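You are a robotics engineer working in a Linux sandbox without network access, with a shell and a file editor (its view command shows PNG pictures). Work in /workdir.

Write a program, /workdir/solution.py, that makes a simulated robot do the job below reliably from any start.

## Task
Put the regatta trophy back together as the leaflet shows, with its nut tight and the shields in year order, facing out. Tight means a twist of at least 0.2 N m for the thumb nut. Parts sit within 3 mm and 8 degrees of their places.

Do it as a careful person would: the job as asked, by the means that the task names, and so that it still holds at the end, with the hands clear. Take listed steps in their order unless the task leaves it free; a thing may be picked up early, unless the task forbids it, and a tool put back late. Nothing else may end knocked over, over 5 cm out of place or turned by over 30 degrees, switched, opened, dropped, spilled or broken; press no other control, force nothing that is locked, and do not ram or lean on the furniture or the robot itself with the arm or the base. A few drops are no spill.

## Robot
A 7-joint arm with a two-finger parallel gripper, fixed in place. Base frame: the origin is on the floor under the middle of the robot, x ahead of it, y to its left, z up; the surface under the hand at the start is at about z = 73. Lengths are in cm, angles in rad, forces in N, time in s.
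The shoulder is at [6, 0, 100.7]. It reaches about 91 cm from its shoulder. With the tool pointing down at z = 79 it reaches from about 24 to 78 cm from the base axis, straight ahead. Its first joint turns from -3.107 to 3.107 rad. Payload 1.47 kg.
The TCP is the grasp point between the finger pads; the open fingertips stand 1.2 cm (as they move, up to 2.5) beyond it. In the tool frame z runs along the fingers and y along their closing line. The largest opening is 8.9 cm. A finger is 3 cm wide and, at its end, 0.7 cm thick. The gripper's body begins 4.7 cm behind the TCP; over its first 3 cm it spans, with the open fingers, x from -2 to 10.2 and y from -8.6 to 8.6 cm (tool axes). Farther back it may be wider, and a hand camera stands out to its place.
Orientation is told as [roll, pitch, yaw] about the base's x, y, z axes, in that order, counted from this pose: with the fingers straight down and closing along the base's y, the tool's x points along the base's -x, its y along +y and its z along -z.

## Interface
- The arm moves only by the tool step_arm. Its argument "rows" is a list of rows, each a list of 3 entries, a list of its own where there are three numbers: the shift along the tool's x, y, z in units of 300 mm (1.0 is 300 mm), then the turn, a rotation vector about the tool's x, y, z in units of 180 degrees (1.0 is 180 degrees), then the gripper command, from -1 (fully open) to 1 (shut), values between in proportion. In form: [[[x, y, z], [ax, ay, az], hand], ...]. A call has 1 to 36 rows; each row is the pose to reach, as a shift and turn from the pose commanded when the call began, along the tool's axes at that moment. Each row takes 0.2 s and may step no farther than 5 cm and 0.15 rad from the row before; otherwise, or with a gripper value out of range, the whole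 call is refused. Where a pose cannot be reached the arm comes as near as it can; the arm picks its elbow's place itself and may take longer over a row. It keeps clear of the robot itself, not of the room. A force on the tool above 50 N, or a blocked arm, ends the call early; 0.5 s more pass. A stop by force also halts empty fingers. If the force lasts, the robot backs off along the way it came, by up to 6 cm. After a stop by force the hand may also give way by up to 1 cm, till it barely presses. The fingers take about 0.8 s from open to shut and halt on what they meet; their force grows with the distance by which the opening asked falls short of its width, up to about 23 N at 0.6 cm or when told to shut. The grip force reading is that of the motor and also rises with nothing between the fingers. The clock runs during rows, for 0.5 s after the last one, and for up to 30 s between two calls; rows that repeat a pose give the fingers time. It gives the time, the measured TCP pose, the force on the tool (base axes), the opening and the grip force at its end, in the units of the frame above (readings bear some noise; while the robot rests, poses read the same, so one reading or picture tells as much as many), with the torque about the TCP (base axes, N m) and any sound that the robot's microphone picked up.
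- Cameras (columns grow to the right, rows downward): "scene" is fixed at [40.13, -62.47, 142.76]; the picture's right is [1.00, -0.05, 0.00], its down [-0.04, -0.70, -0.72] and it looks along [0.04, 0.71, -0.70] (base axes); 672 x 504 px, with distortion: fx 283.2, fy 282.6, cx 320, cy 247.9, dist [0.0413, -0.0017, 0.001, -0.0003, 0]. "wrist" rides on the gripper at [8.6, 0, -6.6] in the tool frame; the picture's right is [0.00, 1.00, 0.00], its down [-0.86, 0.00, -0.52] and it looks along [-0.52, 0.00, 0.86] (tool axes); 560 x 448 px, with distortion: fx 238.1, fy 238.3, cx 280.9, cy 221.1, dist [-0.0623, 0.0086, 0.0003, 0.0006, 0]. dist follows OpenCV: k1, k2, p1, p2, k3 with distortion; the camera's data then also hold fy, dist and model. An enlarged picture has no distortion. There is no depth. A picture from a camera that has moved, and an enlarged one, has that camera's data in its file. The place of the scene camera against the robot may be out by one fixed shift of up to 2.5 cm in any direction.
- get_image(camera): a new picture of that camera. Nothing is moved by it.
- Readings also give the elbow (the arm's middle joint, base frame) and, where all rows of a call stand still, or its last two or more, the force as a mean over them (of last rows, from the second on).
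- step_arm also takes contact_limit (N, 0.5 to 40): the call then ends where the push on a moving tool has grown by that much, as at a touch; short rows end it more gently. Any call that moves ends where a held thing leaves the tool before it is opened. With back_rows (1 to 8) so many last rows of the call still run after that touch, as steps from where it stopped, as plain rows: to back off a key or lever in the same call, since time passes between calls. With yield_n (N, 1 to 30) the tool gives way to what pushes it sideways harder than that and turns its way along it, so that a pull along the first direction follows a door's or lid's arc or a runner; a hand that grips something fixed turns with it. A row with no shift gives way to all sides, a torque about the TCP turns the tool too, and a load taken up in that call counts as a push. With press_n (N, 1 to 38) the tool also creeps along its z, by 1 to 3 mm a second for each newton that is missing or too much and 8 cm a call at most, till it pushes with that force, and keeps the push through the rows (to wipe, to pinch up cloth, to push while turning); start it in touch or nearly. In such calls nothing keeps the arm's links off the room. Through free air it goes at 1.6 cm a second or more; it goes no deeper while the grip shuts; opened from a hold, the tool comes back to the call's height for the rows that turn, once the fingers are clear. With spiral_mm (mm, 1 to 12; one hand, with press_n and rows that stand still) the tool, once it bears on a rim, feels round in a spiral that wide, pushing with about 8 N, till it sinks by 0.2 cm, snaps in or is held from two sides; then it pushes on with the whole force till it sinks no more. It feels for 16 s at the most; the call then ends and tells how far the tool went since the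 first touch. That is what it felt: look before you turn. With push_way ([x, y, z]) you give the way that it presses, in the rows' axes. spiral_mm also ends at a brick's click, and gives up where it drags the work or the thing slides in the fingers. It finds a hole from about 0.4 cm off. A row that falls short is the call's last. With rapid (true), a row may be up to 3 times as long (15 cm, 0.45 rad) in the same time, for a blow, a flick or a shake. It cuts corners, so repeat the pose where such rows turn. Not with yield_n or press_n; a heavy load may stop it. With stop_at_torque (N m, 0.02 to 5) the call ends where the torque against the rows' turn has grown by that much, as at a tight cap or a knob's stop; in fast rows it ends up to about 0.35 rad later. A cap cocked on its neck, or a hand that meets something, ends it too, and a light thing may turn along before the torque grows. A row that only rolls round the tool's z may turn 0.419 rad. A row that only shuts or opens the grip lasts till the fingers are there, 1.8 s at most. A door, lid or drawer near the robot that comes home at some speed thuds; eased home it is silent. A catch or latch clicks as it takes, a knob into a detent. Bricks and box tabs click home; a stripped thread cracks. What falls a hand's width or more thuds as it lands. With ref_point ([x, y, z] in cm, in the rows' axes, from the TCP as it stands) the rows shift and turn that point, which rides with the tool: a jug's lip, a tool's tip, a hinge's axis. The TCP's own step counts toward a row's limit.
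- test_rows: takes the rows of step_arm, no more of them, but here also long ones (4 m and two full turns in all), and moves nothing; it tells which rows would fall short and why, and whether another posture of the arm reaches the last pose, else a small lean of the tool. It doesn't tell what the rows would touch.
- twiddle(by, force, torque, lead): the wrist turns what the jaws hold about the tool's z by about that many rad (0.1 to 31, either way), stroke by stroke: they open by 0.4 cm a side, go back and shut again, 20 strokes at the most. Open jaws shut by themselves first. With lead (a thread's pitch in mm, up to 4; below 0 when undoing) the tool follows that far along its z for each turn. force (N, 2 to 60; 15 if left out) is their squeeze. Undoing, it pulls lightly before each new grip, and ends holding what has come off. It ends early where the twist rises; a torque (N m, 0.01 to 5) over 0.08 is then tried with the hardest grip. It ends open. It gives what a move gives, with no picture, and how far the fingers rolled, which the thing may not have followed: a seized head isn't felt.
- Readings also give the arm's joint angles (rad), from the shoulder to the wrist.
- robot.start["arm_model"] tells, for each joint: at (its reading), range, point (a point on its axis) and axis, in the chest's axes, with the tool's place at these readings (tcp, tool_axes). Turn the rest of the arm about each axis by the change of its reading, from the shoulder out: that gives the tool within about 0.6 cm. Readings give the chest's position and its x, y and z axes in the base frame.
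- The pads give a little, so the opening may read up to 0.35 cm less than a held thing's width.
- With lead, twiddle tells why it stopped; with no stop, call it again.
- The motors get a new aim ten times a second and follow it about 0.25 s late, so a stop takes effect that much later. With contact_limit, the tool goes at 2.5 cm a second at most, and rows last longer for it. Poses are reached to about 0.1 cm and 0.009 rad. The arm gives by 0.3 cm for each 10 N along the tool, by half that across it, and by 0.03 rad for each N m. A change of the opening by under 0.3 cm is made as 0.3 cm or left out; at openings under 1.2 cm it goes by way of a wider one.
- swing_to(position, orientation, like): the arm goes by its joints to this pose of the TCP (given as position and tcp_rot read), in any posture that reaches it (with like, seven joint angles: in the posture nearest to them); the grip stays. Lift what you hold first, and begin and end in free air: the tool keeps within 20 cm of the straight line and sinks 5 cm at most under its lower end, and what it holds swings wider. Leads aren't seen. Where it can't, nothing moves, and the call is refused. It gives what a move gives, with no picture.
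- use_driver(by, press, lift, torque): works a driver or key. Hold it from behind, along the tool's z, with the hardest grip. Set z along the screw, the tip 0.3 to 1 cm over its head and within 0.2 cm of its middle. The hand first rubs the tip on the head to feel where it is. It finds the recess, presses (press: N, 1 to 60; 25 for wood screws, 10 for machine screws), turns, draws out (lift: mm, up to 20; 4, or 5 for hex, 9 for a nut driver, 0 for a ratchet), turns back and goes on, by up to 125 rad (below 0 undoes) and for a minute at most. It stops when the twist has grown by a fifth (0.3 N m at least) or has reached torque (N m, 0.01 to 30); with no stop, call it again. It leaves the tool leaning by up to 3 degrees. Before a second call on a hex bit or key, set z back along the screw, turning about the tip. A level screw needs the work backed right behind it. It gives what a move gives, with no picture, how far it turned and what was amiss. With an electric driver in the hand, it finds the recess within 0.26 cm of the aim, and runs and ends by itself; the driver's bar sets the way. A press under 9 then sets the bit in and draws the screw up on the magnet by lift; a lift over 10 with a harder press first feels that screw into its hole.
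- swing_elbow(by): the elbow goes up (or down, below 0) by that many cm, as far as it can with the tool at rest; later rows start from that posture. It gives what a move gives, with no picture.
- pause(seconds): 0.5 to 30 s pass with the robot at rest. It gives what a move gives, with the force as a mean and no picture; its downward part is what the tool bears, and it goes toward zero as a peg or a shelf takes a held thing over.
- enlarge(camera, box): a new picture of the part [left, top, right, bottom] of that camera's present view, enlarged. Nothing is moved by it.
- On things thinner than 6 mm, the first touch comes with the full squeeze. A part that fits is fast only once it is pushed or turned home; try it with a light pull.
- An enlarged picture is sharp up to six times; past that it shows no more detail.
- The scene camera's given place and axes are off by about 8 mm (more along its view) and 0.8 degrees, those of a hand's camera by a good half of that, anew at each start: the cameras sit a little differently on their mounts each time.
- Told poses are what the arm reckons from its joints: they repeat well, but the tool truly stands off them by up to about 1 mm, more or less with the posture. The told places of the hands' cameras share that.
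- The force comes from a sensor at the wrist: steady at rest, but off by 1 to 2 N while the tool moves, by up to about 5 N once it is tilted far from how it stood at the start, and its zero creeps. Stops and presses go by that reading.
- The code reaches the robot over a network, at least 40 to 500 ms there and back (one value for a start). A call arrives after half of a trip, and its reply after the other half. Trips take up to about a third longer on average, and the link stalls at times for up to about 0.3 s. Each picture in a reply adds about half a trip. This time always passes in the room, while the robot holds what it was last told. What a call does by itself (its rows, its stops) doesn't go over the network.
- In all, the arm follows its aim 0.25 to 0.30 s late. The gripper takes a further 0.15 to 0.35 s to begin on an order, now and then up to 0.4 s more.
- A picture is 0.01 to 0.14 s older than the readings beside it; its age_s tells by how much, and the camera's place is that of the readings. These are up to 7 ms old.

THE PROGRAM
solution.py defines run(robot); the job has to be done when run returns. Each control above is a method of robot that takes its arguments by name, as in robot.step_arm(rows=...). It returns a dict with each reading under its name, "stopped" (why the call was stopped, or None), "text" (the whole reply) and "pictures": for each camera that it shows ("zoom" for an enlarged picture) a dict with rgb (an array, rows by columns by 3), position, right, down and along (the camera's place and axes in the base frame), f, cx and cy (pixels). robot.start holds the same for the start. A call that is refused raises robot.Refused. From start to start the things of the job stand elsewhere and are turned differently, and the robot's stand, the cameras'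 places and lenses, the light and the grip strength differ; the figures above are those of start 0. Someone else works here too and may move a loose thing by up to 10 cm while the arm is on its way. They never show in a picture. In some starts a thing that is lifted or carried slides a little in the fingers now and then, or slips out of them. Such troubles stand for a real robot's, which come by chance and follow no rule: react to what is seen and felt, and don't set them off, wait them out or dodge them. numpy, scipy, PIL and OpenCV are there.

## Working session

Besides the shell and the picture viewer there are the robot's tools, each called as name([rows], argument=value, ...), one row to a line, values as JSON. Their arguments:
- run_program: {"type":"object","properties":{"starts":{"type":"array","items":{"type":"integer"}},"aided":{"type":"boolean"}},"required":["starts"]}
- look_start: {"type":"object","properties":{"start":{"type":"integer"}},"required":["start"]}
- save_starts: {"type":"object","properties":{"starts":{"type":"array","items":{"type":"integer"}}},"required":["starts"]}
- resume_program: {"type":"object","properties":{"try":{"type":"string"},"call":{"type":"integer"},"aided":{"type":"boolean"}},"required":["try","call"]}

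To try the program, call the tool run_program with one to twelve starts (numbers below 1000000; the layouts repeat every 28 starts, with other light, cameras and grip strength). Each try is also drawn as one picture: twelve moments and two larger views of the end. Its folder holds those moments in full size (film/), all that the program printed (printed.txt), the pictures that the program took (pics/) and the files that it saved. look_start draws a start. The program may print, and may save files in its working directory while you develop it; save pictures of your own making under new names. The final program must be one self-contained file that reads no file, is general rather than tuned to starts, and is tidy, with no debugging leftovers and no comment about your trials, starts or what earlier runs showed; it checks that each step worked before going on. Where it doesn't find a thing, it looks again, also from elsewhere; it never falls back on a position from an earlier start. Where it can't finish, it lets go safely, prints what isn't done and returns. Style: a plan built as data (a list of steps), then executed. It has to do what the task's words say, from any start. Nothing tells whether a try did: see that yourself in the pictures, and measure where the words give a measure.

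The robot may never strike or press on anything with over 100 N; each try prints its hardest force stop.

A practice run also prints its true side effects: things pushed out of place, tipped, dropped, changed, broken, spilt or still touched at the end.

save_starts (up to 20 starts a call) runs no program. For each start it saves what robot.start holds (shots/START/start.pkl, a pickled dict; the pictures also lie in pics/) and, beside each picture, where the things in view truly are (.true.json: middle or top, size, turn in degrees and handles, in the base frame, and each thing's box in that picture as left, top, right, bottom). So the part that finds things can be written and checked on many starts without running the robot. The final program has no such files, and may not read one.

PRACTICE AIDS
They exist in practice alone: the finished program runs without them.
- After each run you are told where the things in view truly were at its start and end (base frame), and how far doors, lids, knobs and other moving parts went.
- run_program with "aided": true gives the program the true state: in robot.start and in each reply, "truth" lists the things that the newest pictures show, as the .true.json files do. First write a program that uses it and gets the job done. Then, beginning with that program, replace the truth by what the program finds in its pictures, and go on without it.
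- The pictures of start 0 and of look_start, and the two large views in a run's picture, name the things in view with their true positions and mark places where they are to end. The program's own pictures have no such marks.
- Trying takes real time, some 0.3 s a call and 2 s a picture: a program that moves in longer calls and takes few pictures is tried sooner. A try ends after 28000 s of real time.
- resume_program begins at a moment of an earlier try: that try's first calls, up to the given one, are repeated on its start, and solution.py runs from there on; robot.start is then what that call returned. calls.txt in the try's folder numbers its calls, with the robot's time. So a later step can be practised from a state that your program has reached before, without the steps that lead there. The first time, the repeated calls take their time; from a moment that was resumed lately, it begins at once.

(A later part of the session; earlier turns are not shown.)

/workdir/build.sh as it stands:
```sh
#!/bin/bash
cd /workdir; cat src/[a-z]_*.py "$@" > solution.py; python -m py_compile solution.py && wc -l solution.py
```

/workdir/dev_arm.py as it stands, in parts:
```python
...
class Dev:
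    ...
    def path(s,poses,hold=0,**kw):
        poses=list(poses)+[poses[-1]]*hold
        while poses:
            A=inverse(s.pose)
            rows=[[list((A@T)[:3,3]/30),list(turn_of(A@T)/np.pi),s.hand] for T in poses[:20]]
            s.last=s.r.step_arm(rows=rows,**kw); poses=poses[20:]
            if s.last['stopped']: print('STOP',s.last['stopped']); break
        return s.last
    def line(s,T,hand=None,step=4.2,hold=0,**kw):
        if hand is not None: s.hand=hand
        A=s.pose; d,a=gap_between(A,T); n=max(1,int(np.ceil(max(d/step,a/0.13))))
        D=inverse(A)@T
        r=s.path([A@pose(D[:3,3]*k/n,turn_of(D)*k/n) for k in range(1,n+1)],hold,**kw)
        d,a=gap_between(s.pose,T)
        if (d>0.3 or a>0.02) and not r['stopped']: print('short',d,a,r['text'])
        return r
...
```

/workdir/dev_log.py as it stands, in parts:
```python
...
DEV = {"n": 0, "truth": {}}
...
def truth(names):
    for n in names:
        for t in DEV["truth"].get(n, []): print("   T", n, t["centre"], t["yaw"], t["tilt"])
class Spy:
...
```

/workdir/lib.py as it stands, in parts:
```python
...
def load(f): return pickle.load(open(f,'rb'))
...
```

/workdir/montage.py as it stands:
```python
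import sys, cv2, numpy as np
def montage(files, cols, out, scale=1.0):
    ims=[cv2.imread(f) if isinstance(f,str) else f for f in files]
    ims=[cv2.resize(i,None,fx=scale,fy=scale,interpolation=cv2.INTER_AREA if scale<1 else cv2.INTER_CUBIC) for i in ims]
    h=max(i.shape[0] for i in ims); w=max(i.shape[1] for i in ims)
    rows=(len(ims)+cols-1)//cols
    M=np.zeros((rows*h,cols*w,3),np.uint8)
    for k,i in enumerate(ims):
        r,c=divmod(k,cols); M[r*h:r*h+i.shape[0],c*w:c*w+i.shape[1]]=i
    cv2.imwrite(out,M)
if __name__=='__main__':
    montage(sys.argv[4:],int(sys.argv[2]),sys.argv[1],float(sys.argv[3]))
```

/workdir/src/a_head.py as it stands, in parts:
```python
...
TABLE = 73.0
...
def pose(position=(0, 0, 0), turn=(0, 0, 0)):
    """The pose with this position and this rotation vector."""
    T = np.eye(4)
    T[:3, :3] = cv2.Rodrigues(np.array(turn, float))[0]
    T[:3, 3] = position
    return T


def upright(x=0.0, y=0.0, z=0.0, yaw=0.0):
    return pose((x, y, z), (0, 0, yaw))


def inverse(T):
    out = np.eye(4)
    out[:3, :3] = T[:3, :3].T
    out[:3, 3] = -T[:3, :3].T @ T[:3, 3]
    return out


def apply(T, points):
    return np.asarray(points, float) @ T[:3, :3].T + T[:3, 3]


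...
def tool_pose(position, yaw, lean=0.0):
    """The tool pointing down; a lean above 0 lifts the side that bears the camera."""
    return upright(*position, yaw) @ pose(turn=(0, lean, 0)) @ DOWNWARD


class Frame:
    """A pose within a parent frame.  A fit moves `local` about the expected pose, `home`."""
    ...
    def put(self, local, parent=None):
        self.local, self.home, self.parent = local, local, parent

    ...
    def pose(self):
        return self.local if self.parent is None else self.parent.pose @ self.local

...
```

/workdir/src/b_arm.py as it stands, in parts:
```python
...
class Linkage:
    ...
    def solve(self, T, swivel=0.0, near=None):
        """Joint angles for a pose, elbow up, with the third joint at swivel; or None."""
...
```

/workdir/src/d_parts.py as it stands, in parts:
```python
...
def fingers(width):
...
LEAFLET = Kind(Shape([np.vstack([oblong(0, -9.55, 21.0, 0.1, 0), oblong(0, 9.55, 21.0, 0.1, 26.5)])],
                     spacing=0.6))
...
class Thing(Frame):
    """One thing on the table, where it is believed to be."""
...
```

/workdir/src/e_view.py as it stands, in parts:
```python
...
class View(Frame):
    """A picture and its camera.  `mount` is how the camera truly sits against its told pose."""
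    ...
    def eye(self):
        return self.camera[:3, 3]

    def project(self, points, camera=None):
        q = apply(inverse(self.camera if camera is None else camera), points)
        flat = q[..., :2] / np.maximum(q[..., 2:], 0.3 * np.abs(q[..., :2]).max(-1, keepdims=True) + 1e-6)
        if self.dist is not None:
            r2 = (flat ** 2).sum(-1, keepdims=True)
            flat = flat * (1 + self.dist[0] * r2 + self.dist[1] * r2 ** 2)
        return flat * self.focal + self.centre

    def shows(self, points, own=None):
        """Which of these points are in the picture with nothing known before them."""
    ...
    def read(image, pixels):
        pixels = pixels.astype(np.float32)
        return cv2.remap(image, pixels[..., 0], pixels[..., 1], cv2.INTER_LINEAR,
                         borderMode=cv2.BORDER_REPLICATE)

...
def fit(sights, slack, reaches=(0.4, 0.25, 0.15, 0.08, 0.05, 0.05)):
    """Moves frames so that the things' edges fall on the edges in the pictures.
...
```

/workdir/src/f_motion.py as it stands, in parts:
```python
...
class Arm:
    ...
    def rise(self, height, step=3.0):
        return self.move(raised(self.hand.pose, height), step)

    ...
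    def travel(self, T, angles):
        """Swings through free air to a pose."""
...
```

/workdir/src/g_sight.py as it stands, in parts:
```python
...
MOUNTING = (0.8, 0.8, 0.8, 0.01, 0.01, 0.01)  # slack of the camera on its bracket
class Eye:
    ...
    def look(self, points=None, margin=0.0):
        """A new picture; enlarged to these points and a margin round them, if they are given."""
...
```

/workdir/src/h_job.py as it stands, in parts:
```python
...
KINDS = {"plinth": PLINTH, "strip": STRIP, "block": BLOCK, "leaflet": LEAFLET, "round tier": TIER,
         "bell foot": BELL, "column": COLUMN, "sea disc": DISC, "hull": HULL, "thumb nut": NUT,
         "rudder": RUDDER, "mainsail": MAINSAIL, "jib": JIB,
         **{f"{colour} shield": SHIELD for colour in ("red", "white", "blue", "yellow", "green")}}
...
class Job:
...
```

View /workdir/tmp/m.png

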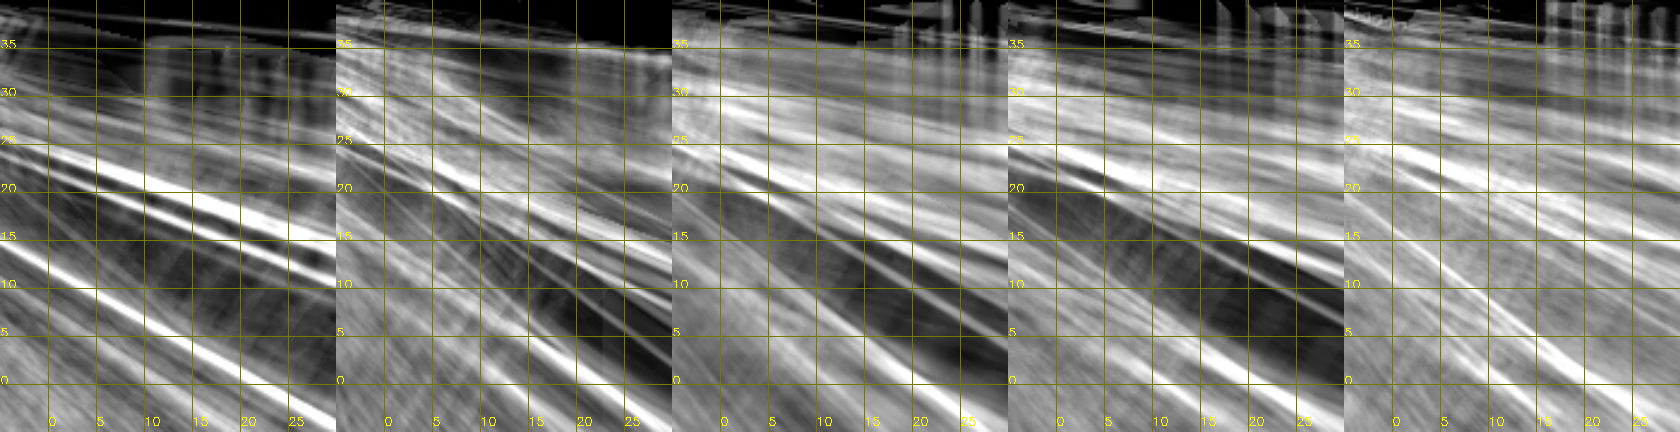

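```bash
cd /workdir; cp dev_run.py old/dev_run_014.py; cp -r src old/src_014; cat > dev_sweep.py <<'E'
def run(robot):
    robot = Spy(robot); job = DEV["job"] = Job(robot); arm = job.arm
    try:
        arm.rise(max(0, 110 - arm.hand.pose[2, 3]))
        for k, az in enumerate(np.radians([100, 75, 50, 25, 0, -25, -50])):
            T = tool_pose((6 + 55 * np.cos(az), 55 * np.sin(az), 113), az + 1.57, 0.3); arm.travel(T, arm.linkage.solve(T)); job.eye.look()
            d = dict(pic=DEV["pic"], hand=arm.hand.pose, width=arm.width, truth=DEV["last_truth"])
            d["zoom"] = robot.enlarge(camera="wrist", box=[110, 0, 450, 272])["pictures"]["zoom"]; d["truth2"] = DEV["last_truth"]
            pickle.dump(d, open(f"sweep{k}.pkl", "wb"))
        pickle.dump(DEV["truth"], open("truth.pkl", "wb"))
    except Exception: traceback.print_exc(limit=-1)
    print(" " * 3000)
E
./build.sh dev_log.py dev_sweep.py; ls runs/014_start*/00[12]_faces*.jpg; python montage.py tmp/m.png 3 1 runs/014_start{9,10,14}/001_faces*.jpg runs/014_start{9,10,14}/002_faces*.jpg
```

```text
988 solution.py
runs/014_start10/001_faces_strip.jpg
runs/014_start10/002_faces_strip.jpg
runs/014_start14/001_faces_strip.jpg
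runs/014_start14/002_faces_strip.jpg
runs/014_start9/001_faces_strip.jpg
runs/014_start9/002_faces_strip.jpg
```

run_program(starts=[122,123,135,113,120,134,127,131,114,124,139,125], aided=true)

```text
start 122: the program ran to its end; ended at 21 s after 25 calls; force stops 0; side effects: none; picture: runs/015_start122/film.png
truly, at the start (base frame, cm): trophy plinth middle [60.3, -22.0, 80.2], turned 79.0 degrees; round tier middle [52.4, -1.1, 73.9], turned 84.0 degrees; bell foot middle [63.9, -4.2, 73.8], turned -36.0 degrees; column middle [77.5, 6.3, 74.3], turned 141.0 degrees; sea disc middle [57.6, 14.4, 73.6], turned -8.0 degrees; boat hull middle [40.8, -6.4, 74.3], turned -101.0 degrees; mainsail middle [61.4, -50.0, 83.0], turned -64.0 degrees; jib sail middle [66.3, -60.0, 81.3], turned -64.0 degrees; rudder middle [57.9, -56.5, 76.2], turned -64.0 degrees; year shield middle [38.9, -47.4, 76.0], turned -96.0 degrees; year shield middle [40.6, -30.6, 76.0], turned -96.0 degrees; year shield middle [38.3, -52.9, 76.0], turned -96.0 degrees; year shield middle [39.4, -41.8, 76.0], turned -96.0 degrees; year shield middle [40.0, -36.2, 76.0], turned -96.0 degrees; thumb nut middle [72.0, 0.1, 73.7], turned 104.0 degrees; shield strip middle [39.4, -41.8, 74.0], turned -96.0 degrees
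truly, at the end (base frame, cm): trophy plinth middle [60.3, -22.0, 80.2], turned 79.0 degrees; round tier middle [52.4, -1.1, 73.9], turned 84.0 degrees; bell foot middle [63.9, -4.2, 73.8], turned -36.0 degrees; column middle [77.5, 6.3, 74.3], turned 141.0 degrees; sea disc middle [57.6, 14.4, 73.6], turned -8.0 degrees; boat hull middle [40.8, -6.4, 74.3], turned -101.0 degrees; mainsail middle [61.4, -50.0, 83.0], turned -64.0 degrees; jib sail middle [66.3, -60.0, 81.3], turned -64.0 degrees; rudder middle [57.9, -56.5, 76.2], turned -64.0 degrees; year shield middle [38.9, -47.4, 76.0], turned -96.0 degrees; year shield middle [40.6, -30.6, 76.0], turned -96.0 degrees; year shield middle [38.3, -52.9, 76.0], turned -96.0 degrees; year shield middle [39.4, -41.8, 76.0], turned -96.0 degrees; year shield middle [40.0, -36.2, 76.0], turned -96.0 degrees; thumb nut middle [72.0, 0.1, 73.7], turned 104.0 degrees; shield strip middle [39.4, -41.8, 74.0], turned -96.0 degrees

start 123: the program ran to its end; ended at 26 s after 23 calls; force stops 0; side effects: none; picture: runs/015_start123/film.png
truly, at the start (base frame, cm): trophy plinth middle [54.1, 3.9, 80.2], turned -89.0 degrees; round tier middle [42.3, 3.9, 73.9], turned 107.0 degrees; bell foot middle [51.6, 46.8, 73.8], turned 15.0 degrees; column middle [37.9, 42.7, 74.3], turned 151.0 degrees; sea disc middle [51.9, 27.6, 73.6], turned 49.0 degrees; boat hull middle [37.9, 26.8, 74.3], turned 113.0 degrees; mainsail middle [58.4, -17.0, 83.0], turned -81.0 degrees; jib sail middle [60.2, -28.0, 81.3], turned -81.0 degrees; rudder middle [53.2, -22.3, 76.2], turned -81.0 degrees; year shield middle [36.7, -21.7, 76.0], turned -104.0 degrees; year shield middle [40.7, -5.4, 76.0],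 turned -104.0 degrees; year shield middle [35.4, -27.2, 76.0], turned -104.0 degrees; year shield middle [38.1, -16.3, 76.0], turned -104.0 degrees; year shield middle [39.4, -10.8, 76.0], turned -104.0 degrees; thumb nut middle [31.4, 10.1, 73.7], turned -179.0 degrees
truly, at the end (base frame, cm): trophy plinth middle [54.1, 3.9, 80.2], turned -89.0 degrees; round tier middle [42.3, 3.9, 73.9], turned 107.0 degrees; bell foot middle [51.6, 46.8, 73.8], turned 15.0 degrees; column middle [37.9, 42.7, 74.3], turned 151.0 degrees; sea disc middle [51.9, 27.6, 73.6], turned 49.0 degrees; boat hull middle [37.9, 26.8, 74.3], turned 113.0 degrees; mainsail middle [58.4, -17.0, 83.0], turned -81.0 degrees; jib sail middle [60.2, -28.0, 81.3], turned -81.0 degrees; rudder middle [53.2, -22.3, 76.2], turned -81.0 degrees; year shield middle [36.7, -21.7, 76.0], turned -104.0 degrees; year shield middle [40.7, -5.4, 76.0], turned -104.0 degrees; year shield middle [35.4, -27.2, 76.0], turned -104.0 degrees; year shield middle [38.1, -16.3, 76.0], turned -104.0 degrees; year shield middle [39.4, -10.8, 76.0], turned -104.0 degrees; thumb nut middle [31.4, 10.1, 73.7], turned -179.0 degrees; beer bottle middle [41.5, -57.1, 80.9], turned -68.0 degrees

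start 135: the program ran to its end; ended at 21 s after 25 calls; force stops 0; side effects: none; picture: runs/015_start135/film.png
truly, at the start (base frame, cm): trophy plinth middle [52.6, 12.4, 80.2], turned 3.0 degrees; round tier middle [49.0, 24.9, 73.9], turned -9.0 degrees; bell foot middle [57.7, 44.2, 73.8], turned -147.0 degrees; column middle [32.1, 44.0, 74.3], turned -15.0 degrees; sea disc middle [46.0, 36.4, 73.6], turned -103.0 degrees; boat hull middle [34.2, 19.9, 74.3], turned -83.0 degrees; mainsail middle [53.3, -15.0, 83.0], turned -102.0 degrees; jib sail middle [51.0, -25.8, 81.3], turned -102.0 degrees; rudder middle [46.5, -18.0, 76.2], turned -102.0 degrees; year shield middle [35.1, -20.2, 76.0], turned -90.0 degrees; year shield middle [35.1, -3.4, 76.0], turned -90.0 degrees; year shield middle [35.1, -25.8, 76.0], turned -90.0 degrees; year shield middle [35.1, -14.6, 76.0], turned -90.0 degrees; year shield middle [35.1, -9.0, 76.0], turned -90.0 degrees; thumb nut middle [56.6, 28.1, 73.7], turned 156.0 degrees; sail block middle [49.5, -18.4, 75.2], turned -102.0 degrees
truly, at the end (base frame, cm): trophy plinth middle [52.6, 12.4, 80.2], turned 3.0 degrees; round tier middle [49.0, 24.9, 73.9], turned -9.0 degrees; bell foot middle [57.7, 44.2, 73.8], turned -147.0 degrees; column middle [32.1, 44.0, 74.3], turned -15.0 degrees; sea disc middle [46.0, 36.4, 73.6], turned -103.0 degrees; boat hull middle [34.2, 19.9, 74.3], turned -83.0 degrees; mainsail middle [53.3, -15.0, 83.0], turned -102.0 degrees; jib sail middle [51.0, -25.8, 81.3], turned -102.0 degrees; rudder middle [46.5, -18.0, 76.2], turned -102.0 degrees; year shield middle [35.1, -20.2, 76.0], turned -90.0 degrees; year shield middle [35.1, -3.4, 76.0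], turned -90.0 degrees; year shield middle [35.1, -25.8, 76.0], turned -90.0 degrees; year shield middle [35.1, -14.6, 76.0], turned -90.0 degrees; year shield middle [35.1, -9.0, 76.0], turned -90.0 degrees; thumb nut middle [56.6, 28.1, 73.7], turned 156.0 degrees; beer bottle middle [41.5, -57.1, 80.9], turned -68.0 degrees

start 113: the program ran to its end; ended at 22 s after 23 calls; force stops 0; side effects: none; picture: runs/015_start113/film.png
truly, at the start (base frame, cm): trophy plinth middle [47.5, 42.7, 80.2], turned 148.0 degrees; round tier middle [16.7, 68.0, 73.9], turned 62.0 degrees; bell foot middle [33.1, 34.8, 73.8], turned -81.0 degrees; column middle [20.6, 61.7, 74.3], turned -116.0 degrees; sea disc middle [31.0, 60.9, 73.6], turned -163.0 degrees; boat hull middle [18.9, 45.3, 74.3], turned -61.0 degrees; mainsail middle [70.3, 30.8, 83.0], turned -43.0 degrees; jib sail middle [78.4, 23.2, 81.3], turned -43.0 degrees; rudder middle [69.4, 23.4, 76.2], turned -43.0 degrees; year shield middle [51.5, 15.2, 76.0], turned -34.0 degrees; year shield middle [37.7, 24.7, 76.0], turned -34.0 degrees; year shield middle [56.1, 12.0, 76.0], turned -34.0 degrees; year shield middle [46.9, 18.3, 76.0], turned -34.0 degrees; year shield middle [42.3, 21.5, 76.0], turned -34.0 degrees; thumb nut middle [28.9, 27.2, 73.7], turned -10.0 degrees
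truly, at the end (base frame, cm): trophy plinth middle [47.5, 42.7, 80.2], turned 148.0 degrees; bell foot middle [33.1, 34.8, 73.8], turned -81.0 degrees; sea disc middle [31.0, 60.9, 73.6], turned -163.0 degrees; boat hull middle [18.9, 45.3, 74.3], turned -61.0 degrees; jib sail middle [78.4, 23.2, 81.3], turned -43.0 degrees; year shield middle [37.7, 24.7, 76.0], turned -34.0 degrees; year shield middle [56.1, 12.0, 76.0], turned -34.0 degrees; year shield middle [46.9, 18.3, 76.0], turned -34.0 degrees; year shield middle [42.3, 21.5, 76.0], turned -34.0 degrees; thumb nut middle [28.9, 27.2, 73.7], turned -10.0 degrees

start 120: the program ran to its end; ended at 24 s after 26 calls; force stops 0; side effects: none; picture: runs/015_start120/film.png
truly, at the start (base frame, cm): trophy plinth middle [63.4, 22.0, 80.2], turned -42.0 degrees; round tier middle [40.8, 28.0, 73.9], turned 115.0 degrees; bell foot middle [52.1, 40.8, 73.8], turned 137.0 degrees; column middle [47.9, 57.7, 74.3], turned -162.0 degrees; sea disc middle [27.6, 42.4, 73.6], turned -51.0 degrees; boat hull middle [31.4, 23.2, 74.3], turned -49.0 degrees; mainsail middle [76.8, 4.4, 83.0], turned -27.0 degrees; jib sail middle [86.6, -0.7, 81.3], turned -27.0 degrees; rudder middle [77.9, -3.0, 76.2], turned -27.0 degrees; year shield middle [60.5, -4.0, 76.0], turned -49.0 degrees; year shield middle [49.5, 8.6, 76.0], turned -49.0 degrees; year shield middle [64.2, -8.2, 76.0], turned -49.0 degrees; year shield middle [56.8, 0.2, 76.0], turned -49.0 degrees; year shield middle [53.2, 4.4, 76.0], turned -49.0 degrees; thumb nut middle [47.4, 20.2, 73.7], turned 161.0 degrees; shield strip middle [56.8, 0.2, 74.0], turned -49.0 degrees
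truly, at the end (base frame, cm): trophy plinth middle [63.4, 22.0, 80.2], turned -42.0 degrees; round tier middle [40.8, 28.0, 73.9], turned 115.0 degrees; sea disc middle [27.6, 42.4, 73.6], turned -51.0 degrees; boat hull middle [31.4, 23.2, 74.3], turned -49.0 degrees; mainsail middle [76.8, 4.4, 83.0], turned -27.0 degrees; jib sail middle [86.6, -0.7, 81.3], turned -27.0 degrees; rudder middle [77.9, -3.0, 76.2], turned -27.0 degrees; year shield middle [60.5, -4.0, 76.0], turned -49.0 degrees; year shield middle [49.5, 8.6, 76.0], turned -49.0 degrees; year shield middle [64.2, -8.2, 76.0], turned -49.0 degrees; year shield middle [56.8, 0.2, 76.0], turned -49.0 degrees; year shield middle [53.2, 4.4, 76.0], turned -49.0 degrees; thumb nut middle [47.4, 20.2, 73.7], turned 161.0 degrees

start 134: the simulator could not run this start; take another

start 127: the program ran to its end; ended at 19 s after 23 calls; force stops 0; side effects: none; picture: runs/015_start127/film.png
truly, at the start (base frame, cm): trophy plinth middle [39.2, 32.7, 80.2], turned -45.0 degrees; round tier middle [28.7, 54.6, 73.9], turned -71.0 degrees; bell foot middle [22.4, 42.8, 73.8], turned -140.0 degrees; column middle [17.5, 50.7, 74.3], turned 124.0 degrees; sea disc middle [21.5, 30.8, 73.6], turned -85.0 degrees; boat hull middle [3.9, 55.1, 74.3], turned -114.0 degrees; mainsail middle [61.2, 25.3, 83.0], turned -41.0 degrees; jib sail middle [69.6, 18.0, 81.3], turned -41.0 degrees; rudder middle [60.6, 17.9, 76.2], turned -41.0 degrees; year shield middle [44.0, 3.8, 76.0], turned -52.0 degrees; year shield middle [33.7, 17.0, 76.0], turned -52.0 degrees; year shield middle [47.5, -0.6, 76.0], turned -52.0 degrees; year shield middle [40.6, 8.2, 76.0], turned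 -52.0 degrees; year shield middle [37.1, 12.6, 76.0], turned -52.0 degrees; thumb nut middle [12.9, 32.4, 73.7], turned -150.0 degrees; leaflet middle [55.6, 51.3, 86.3], turned -45.0 degrees
truly, at the end (base frame, cm): trophy plinth middle [39.2, 32.7, 80.2], turned -45.0 degrees; round tier middle [28.7, 54.6, 73.9], turned -71.0 degrees; bell foot middle [22.4, 42.8, 73.8], turned -140.0 degrees; column middle [17.5, 50.7, 74.3], turned 124.0 degrees; sea disc middle [21.5, 30.8, 73.6], turned -85.0 degrees; boat hull middle [3.9, 55.1, 74.3], turned -114.0 degrees; mainsail middle [61.2, 25.3, 83.0], turned -41.0 degrees; jib sail middle [69.6, 18.0, 81.3], turned -41.0 degrees; rudder middle [60.6, 17.9, 76.2], turned -41.0 degrees; year shield middle [44.0, 3.8, 76.0], turned -52.0 degrees; year shield middle [33.7, 17.0, 76.0], turned -52.0 degrees; year shield middle [47.5, -0.6, 76.0], turned -52.0 degrees; year shield middle [40.6, 8.2, 76.0], turned -52.0 degrees; year shield middle [37.1, 12.6, 76.0], turned -52.0 degrees; thumb nut middle [12.9, 32.4, 73.7], turned -150.0 degrees

start 131: the program ran to its end; ended at 18 s after 23 calls; force stops 0; side effects: none; picture: runs/015_start131/film.png
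truly, at the start (base frame, cm): trophy plinth middle [38.7, 50.1, 80.2], turned -31.0 degrees; round tier middle [21.4, 60.3, 73.9], turned 99.0 degrees; bell foot middle [8.3, 64.6, 73.8], turned 43.0 degrees; column middle [18.6, 68.1, 74.3], turned -18.0 degrees; sea disc middle [8.0, 79.8, 73.6], turned -53.0 degrees; boat hull middle [3.7, 58.1, 74.3], turned -48.0 degrees; mainsail middle [61.7, 36.7, 83.0], turned -57.0 degrees; jib sail middle [67.6, 27.3, 81.3], turned -57.0 degrees; rudder middle [59.0, 29.8, 76.2], turned -57.0 degrees; year shield middle [47.3, 19.1, 76.0], turned -40.0 degrees; year shield middle [34.4, 29.9, 76.0], turned -40.0 degrees; year shield middle [51.6, 15.6, 76.0], turned -40.0 degrees; year shield middle [43.0, 22.7, 76.0], turned -40.0 degrees; year shield middle [38.7, 26.3, 76.0], turned -40.0 degrees; thumb nut middle [46.9, 29.4, 73.7], turned 80.0 degrees
truly, at the end (base frame, cm): trophy plinth middle [38.7, 50.1, 80.2], turned -31.0 degrees; round tier middle [21.4, 60.3, 73.9], turned 99.0 degrees; bell foot middle [8.3, 64.6, 73.8], turned 43.0 degrees; column middle [18.6, 68.1, 74.3], turned -18.0 degrees; sea disc middle [8.0, 79.8, 73.6], turned -53.0 degrees; boat hull middle [3.7, 58.1, 74.3], turned -48.0 degrees; mainsail middle [61.7, 36.7, 83.0], turned -57.0 degrees; jib sail middle [67.6, 27.3, 81.3], turned -57.0 degrees; rudder middle [59.0, 29.8, 76.2], turned -57.0 degrees; year shield middle [47.3, 19.1, 76.0], turned -40.0 degrees; year shield middle [34.4, 29.9, 76.0], turned -40.0 degrees; year shield middle [51.6, 15.6, 76.0], turned -40.0 degrees; year shield middle [43.0, 22.7, 76.0], turned -40.0 degrees; year shield middle [38.7, 26.3, 76.0], turned -40.0 degrees; thumb nut middle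 [46.9, 29.4, 73.7], turned 80.0 degrees

start 114: the program ran to its end; ended at 19 s after 23 calls; force stops 0; side effects: none; picture: runs/015_start114/film.png
truly, at the start (base frame, cm): trophy plinth middle [30.6, 49.8, 80.2], turned -52.0 degrees; round tier middle [19.7, 41.7, 73.9], turned -130.0 degrees; bell foot middle [18.2, 70.8, 73.8], turned -133.0 degrees; column middle [12.8, 74.7, 74.3], turned 106.0 degrees; sea disc middle [5.9, 65.6, 73.6], turned -174.0 degrees; boat hull middle [4.7, 51.1, 74.3], turned -59.0 degrees; mainsail middle [46.6, 32.6, 83.0], turned -55.0 degrees; jib sail middle [52.9, 23.5, 81.3], turned -55.0 degrees; rudder middle [44.2, 25.6, 76.2], turned -55.0 degrees; year shield middle [40.2, 18.2, 76.0], turned -45.0 degrees; year shield middle [28.3, 30.2, 76.0], turned -45.0 degrees; year shield middle [44.1, 14.3, 76.0], turned -45.0 degrees; year shield middle [36.2, 22.2, 76.0], turned -45.0 degrees; year shield middle [32.3, 26.2, 76.0], turned -45.0 degrees; thumb nut middle [13.0, 56.6, 73.7], turned -99.0 degrees; shield strip middle [36.2, 22.2, 74.0], turned -45.0 degrees
truly, at the end (base frame, cm): trophy plinth middle [30.6, 49.8, 80.2], turned -52.0 degrees; round tier middle [19.7, 41.7, 73.9], turned -130.0 degrees; bell foot middle [18.2, 70.8, 73.8], turned -133.0 degrees; column middle [12.8, 74.7, 74.3], turned 106.0 degrees; sea disc middle [5.9, 65.6, 73.6], turned -174.0 degrees; boat hull middle [4.7, 51.1, 74.3], turned -59.0 degrees; mainsail middle [46.6, 32.6, 83.0], turned -55.0 degrees; jib sail middle [52.9, 23.5, 81.3], turned -55.0 degrees; rudder middle [44.2, 25.6, 76.2], turned -55.0 degrees; year shield middle [40.2, 18.2, 76.0], turned -45.0 degrees; year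 shield middle [28.3, 30.2, 76.0], turned -45.0 degrees; year shield middle [44.1, 14.3, 76.0], turned -45.0 degrees; year shield middle [36.2, 22.2, 76.0], turned -45.0 degrees; year shield middle [32.3, 26.2, 76.0], turned -45.0 degrees; thumb nut middle [13.0, 56.6, 73.7], turned -99.0 degrees

start 124: the program ran to its end; ended at 19 s after 23 calls; force stops 0; side effects: none; picture: runs/015_start124/film.png
truly, at the start (base frame, cm): trophy plinth middle [36.9, 43.3, 80.2], turned -68.0 degrees; round tier middle [-4.7, 63.0, 73.9], turned -50.0 degrees; bell foot middle [25.6, 59.1, 73.8], turned -143.0 degrees; column middle [2.3, 47.8, 74.3], turned 14.0 degrees; sea disc middle [12.2, 58.6, 73.6], turned 34.0 degrees; boat hull middle [14.7, 40.7, 74.3], turned -54.0 degrees; mainsail middle [51.0, 26.8, 83.0], turned -38.0 degrees; jib sail middle [59.8, 20.0, 81.3], turned -38.0 degrees; rudder middle [50.8, 19.4, 76.2], turned -38.0 degrees; year shield middle [39.1, 15.3, 76.0], turned -42.0 degrees; year shield middle [26.6, 26.5, 76.0], turned -42.0 degrees; year shield middle [43.3, 11.6, 76.0], turned -42.0 degrees; year shield middle [35.0, 19.1, 76.0], turned -42.0 degrees; year shield middle [30.8, 22.8, 76.0], turned -42.0 degrees; thumb nut middle [10.5, 78.5, 73.7], turned -119.0 degrees
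truly, at the end (base frame, cm): trophy plinth middle [36.9, 43.3, 80.2], turned -68.0 degrees; boat hull middle [14.7, 40.7, 74.3], turned -54.0 degrees; year shield middle [39.1, 15.3, 76.0], turned -42.0 degrees; year shield middle [26.6, 26.5, 76.0], turned -42.0 degrees; year shield middle [43.3, 11.6, 76.0], turned -42.0 degrees; year shield middle [35.0, 19.1, 76.0], turned -42.0 degrees; year shield middle [30.8, 22.8, 76.0], turned -42.0 degrees

start 139: the program ran to its end; ended at 18 s after 23 calls; force stops 0; side effects: none; picture: runs/015_start139/film.png
truly, at the start (base frame, cm): trophy plinth middle [50.8, 41.4, 80.2], turned -47.0 degrees; round tier middle [11.4, 65.5, 73.9], turned -143.0 degrees; bell foot middle [27.6, 67.5, 73.8], turned 20.0 degrees; column middle [39.7, 55.3, 74.3], turned -70.0 degrees; sea disc middle [23.3, 59.8, 73.6], turned 16.0 degrees; boat hull middle [17.3, 45.6, 74.3], turned -47.0 degrees; mainsail middle [67.3, 27.9, 83.0], turned -46.0 degrees; jib sail middle [75.0, 19.9, 81.3], turned -46.0 degrees; rudder middle [66.0, 20.5, 76.2], turned -46.0 degrees; year shield middle [53.0, 21.6, 76.0], turned -42.0 degrees; year shield middle [40.6, 32.8, 76.0], turned -42.0 degrees; year shield middle [57.2, 17.8, 76.0], turned -42.0 degrees; year shield middle [48.9, 25.3, 76.0], turned -42.0 degrees; year shield middle [44.7, 29.1, 76.0], turned -42.0 degrees; thumb nut middle [34.3, 51.8, 73.7], turned 163.0 degrees; shield strip middle [48.9, 25.3, 74.0], turned -42.0 degrees
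truly, at the end (base frame, cm): trophy plinth middle [50.8, 41.4, 80.2], turned -47.0 degrees; round tier middle [11.4, 65.5, 73.9], turned -143.0 degrees; bell foot middle [27.6, 67.5, 73.8], turned 20.0 degrees; column middle [39.7, 55.3, 74.3], turned -70.0 degrees; sea disc middle [23.3, 59.8, 73.6], turned 16.0 degrees; boat hull middle [17.3, 45.6, 74.3], turned -47.0 degrees; mainsail middle [67.3, 27.9, 83.0], turned -46.0 degrees; jib sail middle [75.0, 19.9, 81.3], turned -46.0 degrees; rudder middle [66.0, 20.5, 76.2], turned -46.0 degrees; year shield middle [53.0, 21.6, 76.0], turned -42.0 degrees; year shield middle [40.6, 32.8, 76.0], turned -42.0 degrees; year shield middle [57.2, 17.8, 76.0], turned -42.0 degrees; year shield middle [48.9, 25.3, 76.0], turned -42.0 degrees; year shield middle [44.7, 29.1, 76.0], turned -42.0 degrees; thumb nut middle [34.3, 51.8, 73.7], turned 163.0 degrees

start 125: the program ran to its end; ended at 28 s after 23 calls; force stops 0; side effects: none; picture: runs/015_start125/film.png
truly, at the start (base frame, cm): trophy plinth middle [42.1, 42.4, 80.2], turned -37.0 degrees; round tier middle [24.7, 51.7, 73.9], turned -43.0 degrees; bell foot middle [32.2, 78.2, 73.8], turned -124.0 degrees; column middle [11.4, 62.9, 74.3], turned -100.0 degrees; sea disc middle [22.9, 60.2, 73.6], turned 53.0 degrees; boat hull middle [21.3, 37.4, 74.3], turned -78.0 degrees; mainsail middle [57.1, 25.9, 83.0], turned -50.0 degrees; jib sail middle [64.2, 17.4, 81.3], turned -50.0 degrees; rudder middle [55.3, 18.7, 76.2], turned -50.0 degrees; year shield middle [46.5, 14.0, 76.0], turned -34.0 degrees; year shield middle [32.5, 23.4, 76.0], turned -34.0 degrees; year shield middle [51.1, 10.9, 76.0], turned -34.0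 degrees; year shield middle [41.8, 17.1, 76.0], turned -34.0 degrees; year shield middle [37.2, 20.3, 76.0], turned -34.0 degrees; thumb nut middle [10.9, 55.8, 73.7], turned -34.0 degrees; leaflet middle [54.7, 59.9, 86.3], turned -45.0 degrees
truly, at the end (base frame, cm): trophy plinth middle [42.1, 42.4, 80.2], turned -37.0 degrees; round tier middle [24.7, 51.7, 73.9], turned -43.0 degrees; column middle [11.4, 62.9, 74.3], turned -100.0 degrees; sea disc middle [22.9, 60.2, 73.6], turned 53.0 degrees; boat hull middle [21.3, 37.4, 74.3], turned -78.0 degrees; mainsail middle [57.1, 25.9, 83.0], turned -50.0 degrees; jib sail middle [64.2, 17.4, 81.3], turned -50.0 degrees; rudder middle [55.3, 18.7, 76.2], turned -50.0 degrees; year shield middle [46.5, 14.0, 76.0], turned -34.0 degrees; year shield middle [32.5, 23.4, 76.0], turned -34.0 degrees; year shield middle [51.1, 10.9, 76.0], turned -34.0 degrees; year shield middle [41.8, 17.1, 76.0], turned -34.0 degrees; year shield middle [37.2, 20.3, 76.0], turned -34.0 degrees; thumb nut middle [10.9, 55.8, 73.7], turned -34.0 degrees
```

View /workdir/tmp/m.png

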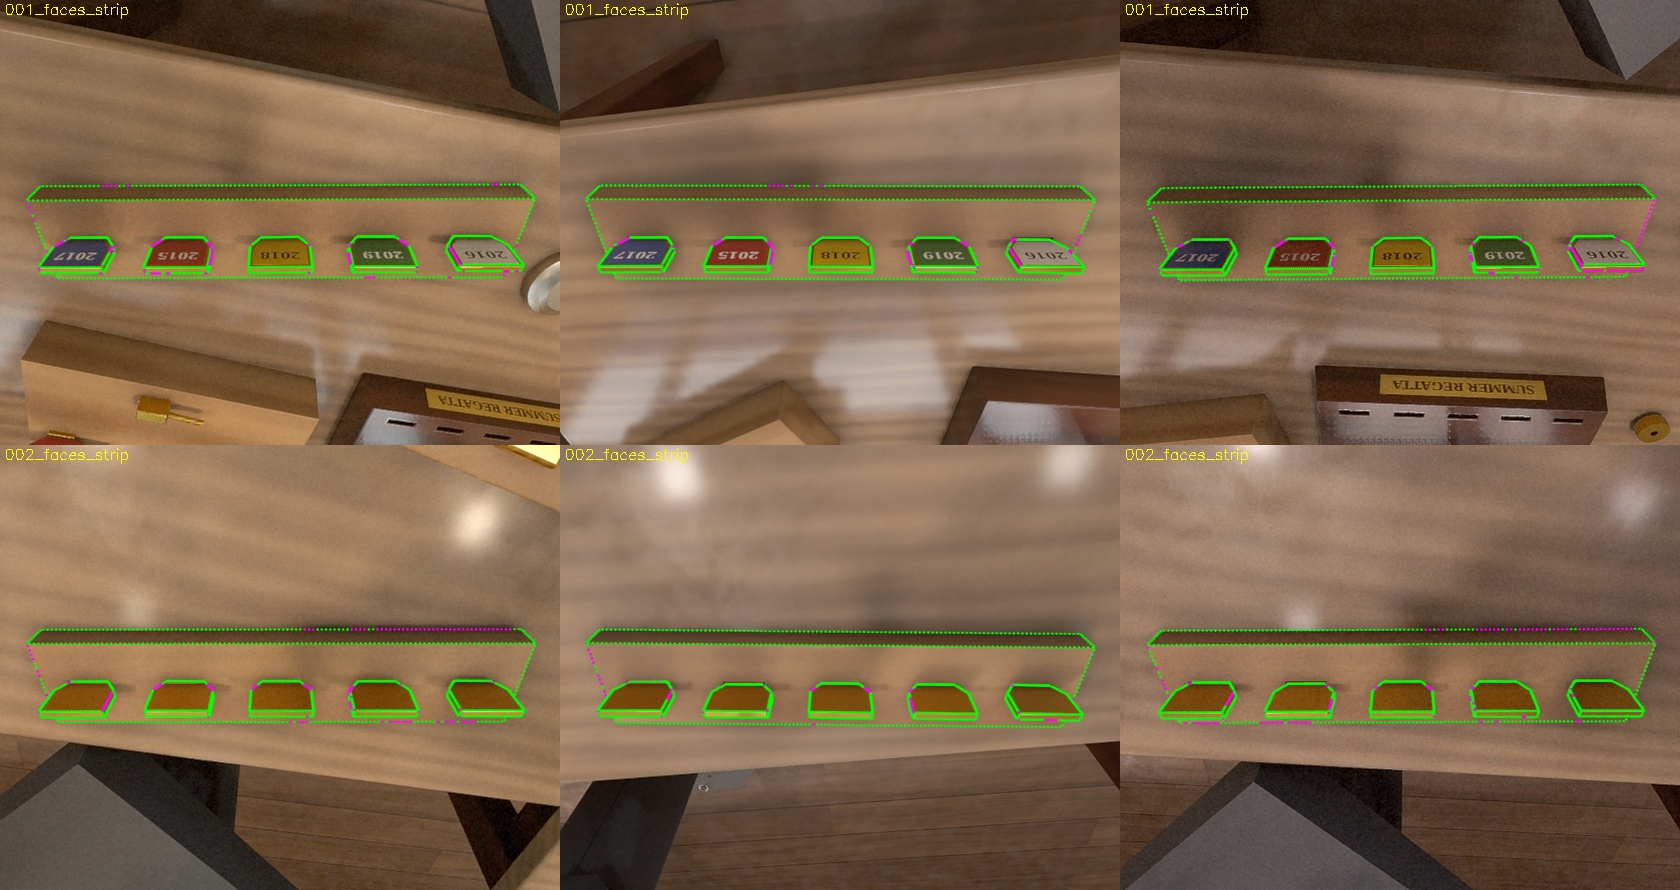

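```bash
cd /workdir; cat > tmp/sw.py <<'E'
import sys; sys.path.insert(0,'/workdir')
from lib import *
s=sys.argv[1]; ks=[int(k) for k in sys.argv[2]]
fs=[]
for key in ('pic','zoom'):
  for k in ks:
    d=load(f'runs/015_start{s}/sweep{k}.pkl'); cv2.imwrite(f'tmp/s{key}{k}.png',d[key]['rgb'][...,::-1]); fs.append(f'tmp/s{key}{k}.png')
os.system(f'python montage.py tmp/m.png {len(ks)} 0.8 '+' '.join(fs))
E
python tmp/sw.py 131 0123; cat runs/015_start1*/printed.txt | grep -v "^ *$" | head
```

```text
   MOVED red plug [56.0, 22.2, 73.6] [56.0, 33.8, 73.6] -90.0 -90.0 90 call 11
   MOVED red plug [56.0, 33.8, 73.6] [56.0, 22.2, 73.6] -90.0 -90.0 90 call 14
```

View /workdir/tmp/m.png

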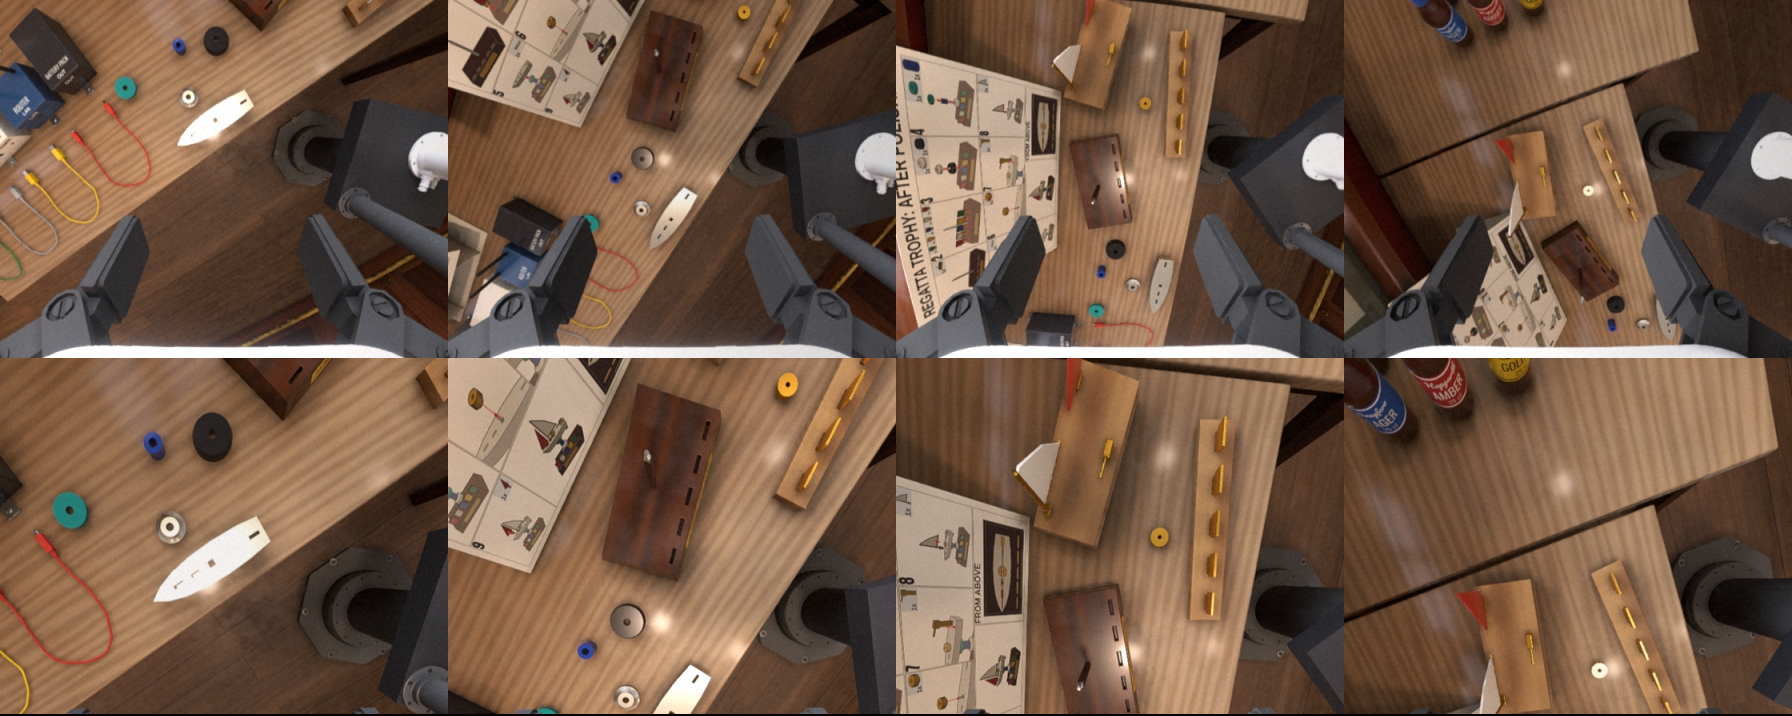

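```bash
cd /workdir; cat >> lib.py <<'E'

NAMES={'plinth':'trophy plinth','round tier':'round tier','bell foot':'bell foot','column':'column','sea disc':'sea disc','thumb nut':'thumb nut','hull':'boat hull'}
def truth_of(s):
    tr={}
    for f in glob.glob(f'/workdir/shots/{s%28}/pics/*.true.json'):
        cur={}
        for t in json.load(open(f)): cur.setdefault(t['name'],[]).append(t)
        for n,v in cur.items():
            if len(v)>=len(tr.get(n,[])): tr[n]=v
    for f in glob.glob(f'/workdir/runs/015_start*/truth.pkl'):
        if int(f.split('_start')[1].split('/')[0])%28==s%28:
            for n,v in load(f).items(): tr.setdefault(n,v)
    T=lambda n:upright(*tr[n][0]['centre'][:2],TABLE,np.radians(tr[n][0]['yaw']))
    out={k:T(n) for k,n in NAMES.items()}; out['hull']=out['hull']@upright(0.73)
    out['block']=T('rudder')@upright(-0.14,3.05); ys=tr['year shield']
    out['strip']=T('shield strip') if 'shield strip' in tr else upright(*np.mean([y['centre'][:2] for y in ys],0),TABLE,np.radians(ys[0]['yaw']))
    if 'leaflet' in tr: out['leaflet']=T('leaflet')
    elif os.path.exists(f'/workdir/runs/014_start{s%28}/true.pkl'): out['leaflet']=load(f'/workdir/runs/014_start{s%28}/true.pkl')['leaflet']
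    return out,tr
def sweeps(s,mount,things=(),key='pic'):
    ds=[load(f'/workdir/runs/015_start{s}/sweep{k}.pkl') for k in range(7)]
    return [View(d[key],mount,[(fingers(d['width']),d['hand'])],things) for d in ds]
SW=[122,123,135,113,120,127,131,114,124,139,125]
E
cat > t2.py <<'E'
from lib import *
ims=[]
for s in (125,127,122):
    tr,raw=truth_of(s); mount=Frame(); th=[]
    for n in NAMES: t=Thing(n,KINDS[n]); t.put(tr[n]); th.append(t)
    vs=sweeps(s,mount,th)
    fit([(v,t) for v in vs for t in th],{mount:MOUNTING},(1.2,1,0.8,0.6,0.4,0.3,0.2,0.2)); print(mount.local[:3,3])
    L=tr['leaflet']; lf=Thing('l',LEAFLET); lf.put(L)
    fit([(v,lf) for v in vs],{lf:(1,1,0.01,0.001,0.001,0.02)},(0.6,0.4,0.2)); print((inverse(L)@lf.pose)[:3,3])
    print({n:(inverse(L)@pose(v[0]['centre']))[:3,3].round(1).tolist()+[v[0].get('size')] for n,v in raw.items() if n not in NAMES.values() and 'sail' not in n and 'shield' not in n and n!='rudder'})
    xs,zs=np.meshgrid(np.arange(-23,23,0.08),np.arange(28,-2,-0.065))
    P=apply(L,np.stack([xs,-9.55+zs*19.1/26.5,zs],-1))
    v=max(vs,key=lambda v:v.shows(P[::20,::20].reshape(-1,3)).sum())
    im=v.read(v.rgb,v.project(P))[...,::-1].copy()
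    for x in range(-20,21,5): cv2.putText(im,str(x),(int((x+23)/.08),455),0,0.4,(0,0,255)); cv2.line(im,(int((x+23)/.08),0),(int((x+23)/.08),500),(0,0,255),1)
    for z in range(0,28,5): cv2.putText(im,str(z),(0,int((28-z)/.065)),0,0.4,(0,0,255)); cv2.line(im,(0,int((28-z)/.065)),(600,int((28-z)/.065)),(0,0,255),1)
    cv2.imwrite(f'tmp/l{s}.png',im)
    xs,ys=np.meshgrid(np.arange(-100,-30,70/575),np.arange(20,-36,-70/575))
    P=apply(L,np.stack([xs,ys,0*xs],-1)); v=min(vs,key=lambda v:np.linalg.norm(v.eye-apply(L,(-60,-15,0)))); print('eye',apply(inverse(L),v.eye))
    im=v.read(v.rgb,v.project(P))[...,::-1].copy(); im=((im/255.)**0.7*255).astype(np.uint8); k=575/70
    for x in range(-100,-30,10): cv2.putText(im,str(x),(int((x+100)*k),455),0,0.4,(0,255,255)); cv2.line(im,(int((x+100)*k),0),(int((x+100)*k),500),(0,255,255),1)
    for y in range(-30,20,10): cv2.putText(im,str(y),(0,int((20-y)*k)),0,0.4,(0,255,255)); cv2.line(im,(0,int((20-y)*k)),(600,int((20-y)*k)),(0,255,255),1)
    cv2.imwrite(f'tmp/o{s}.png',im)
os.system('python montage.py tmp/m.png 3 1 tmp/l12[5].png tmp/l127.png tmp/l122.png tmp/o125.png tmp/o127.png tmp/o122.png')
E
python t2.py
```

```text
Traceback (most recent call last):
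  File "/workdir/t2.py", line 4, in <module>
    tr,raw=truth_of(s); mount=Frame(); th=[]
           ~~~~~~~~^^^
  File "/workdir/lib.py", line 43, in truth_of
    for t in json.load(open(f)): cur.setdefault(t['name'],[]).append(t)
                                                ~^^^^^^^^
TypeError: string indices must be integers, not 'str'
```

View /workdir/tmp/m.png

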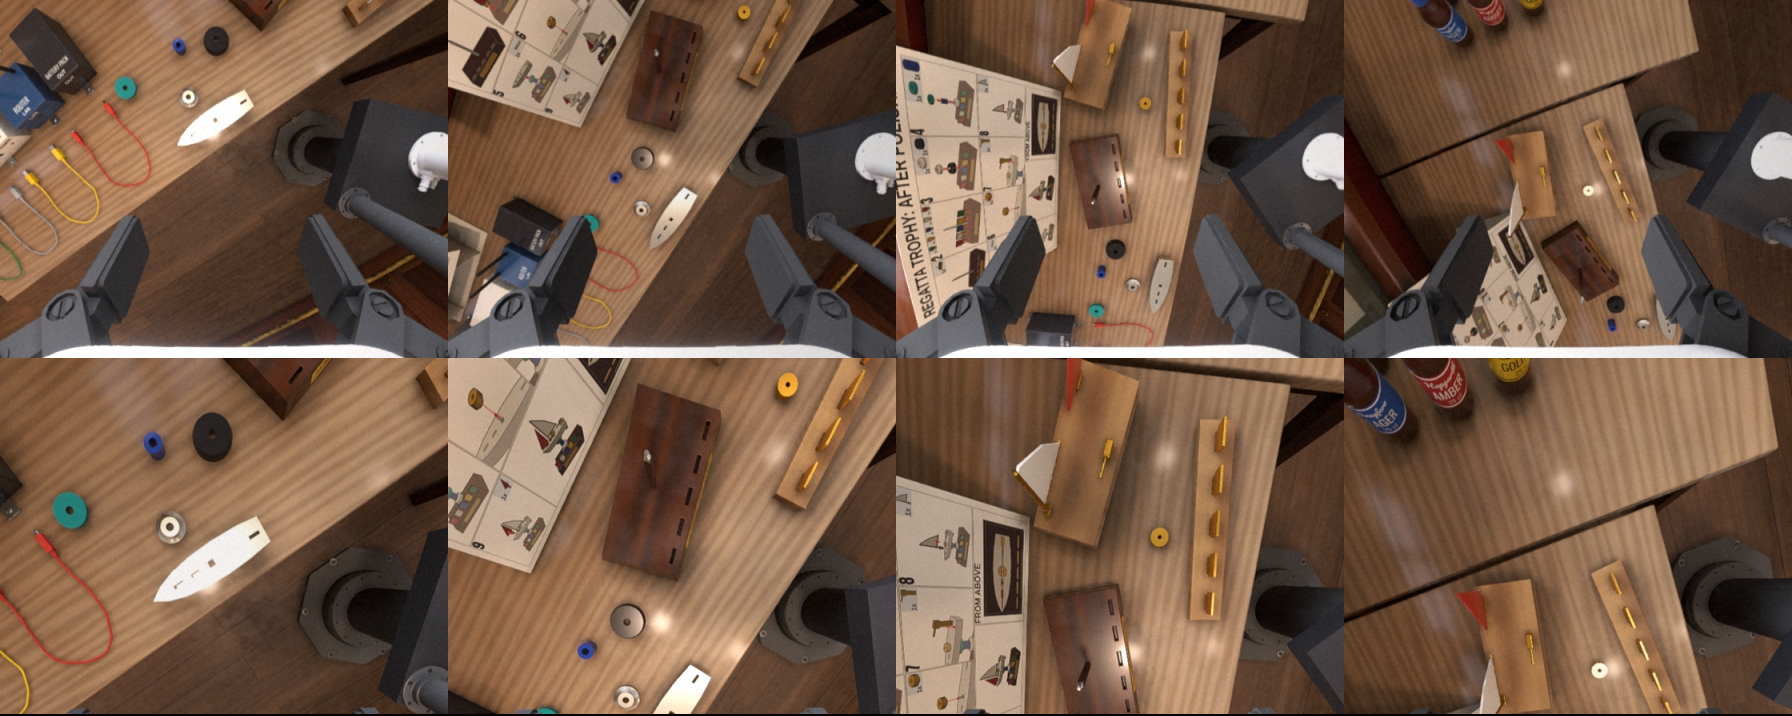

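```bash
cd /workdir; sed -i "s/for t in json.load(open(f)): cur/for t in json.load(open(f))['things']: cur/" lib.py; python t2.py
```

```text
[ 0.276 -0.109  0.476]
[-0.201  0.102  0.001]
{'leaflet': [0.0, 0.0, 13.3, [42.0, 19.3, 26.5]], 'red lead': [-54.3, -36.8, 0.3, None], 'beer bottle': [65.8, -34.5, 7.9, [5.4, 5.4, 15.9]]}
eye [-33.346 -40.193  48.571]
[ 0.122  0.12  -0.186]
[-0.21   0.124  0.001]
{'leaflet': [0.0, 0.0, 13.3, [42.0, 19.3, 26.5]], 'red lead': [-56.1, -36.3, 0.3, None], 'regatta trophy': [26.2, 14.4, 42.9, [18.0, 14.0, 39.9]], 'beer bottle': [64.1, -34.1, 7.9, [5.4, 5.4, 15.9]]}
eye [-40.147 -34.707  49.16 ]
[-0.22  -0.134  0.169]
[-0.05   0.108  0.001]
{'red plug': [-50.2, -24.6, 0.6, [1.2, 1.2, 5.0]], 'red lead': [-56.0, -36.3, 0.3, None], 'yellow plug': [-69.2, -24.5, 0.6, [1.5, 1.3, 5.3]], 'leaflet': [0.0, 0.0, 13.3, [42.0, 19.3, 26.5]]}
eye [-45.59  -21.902  48.834]
```

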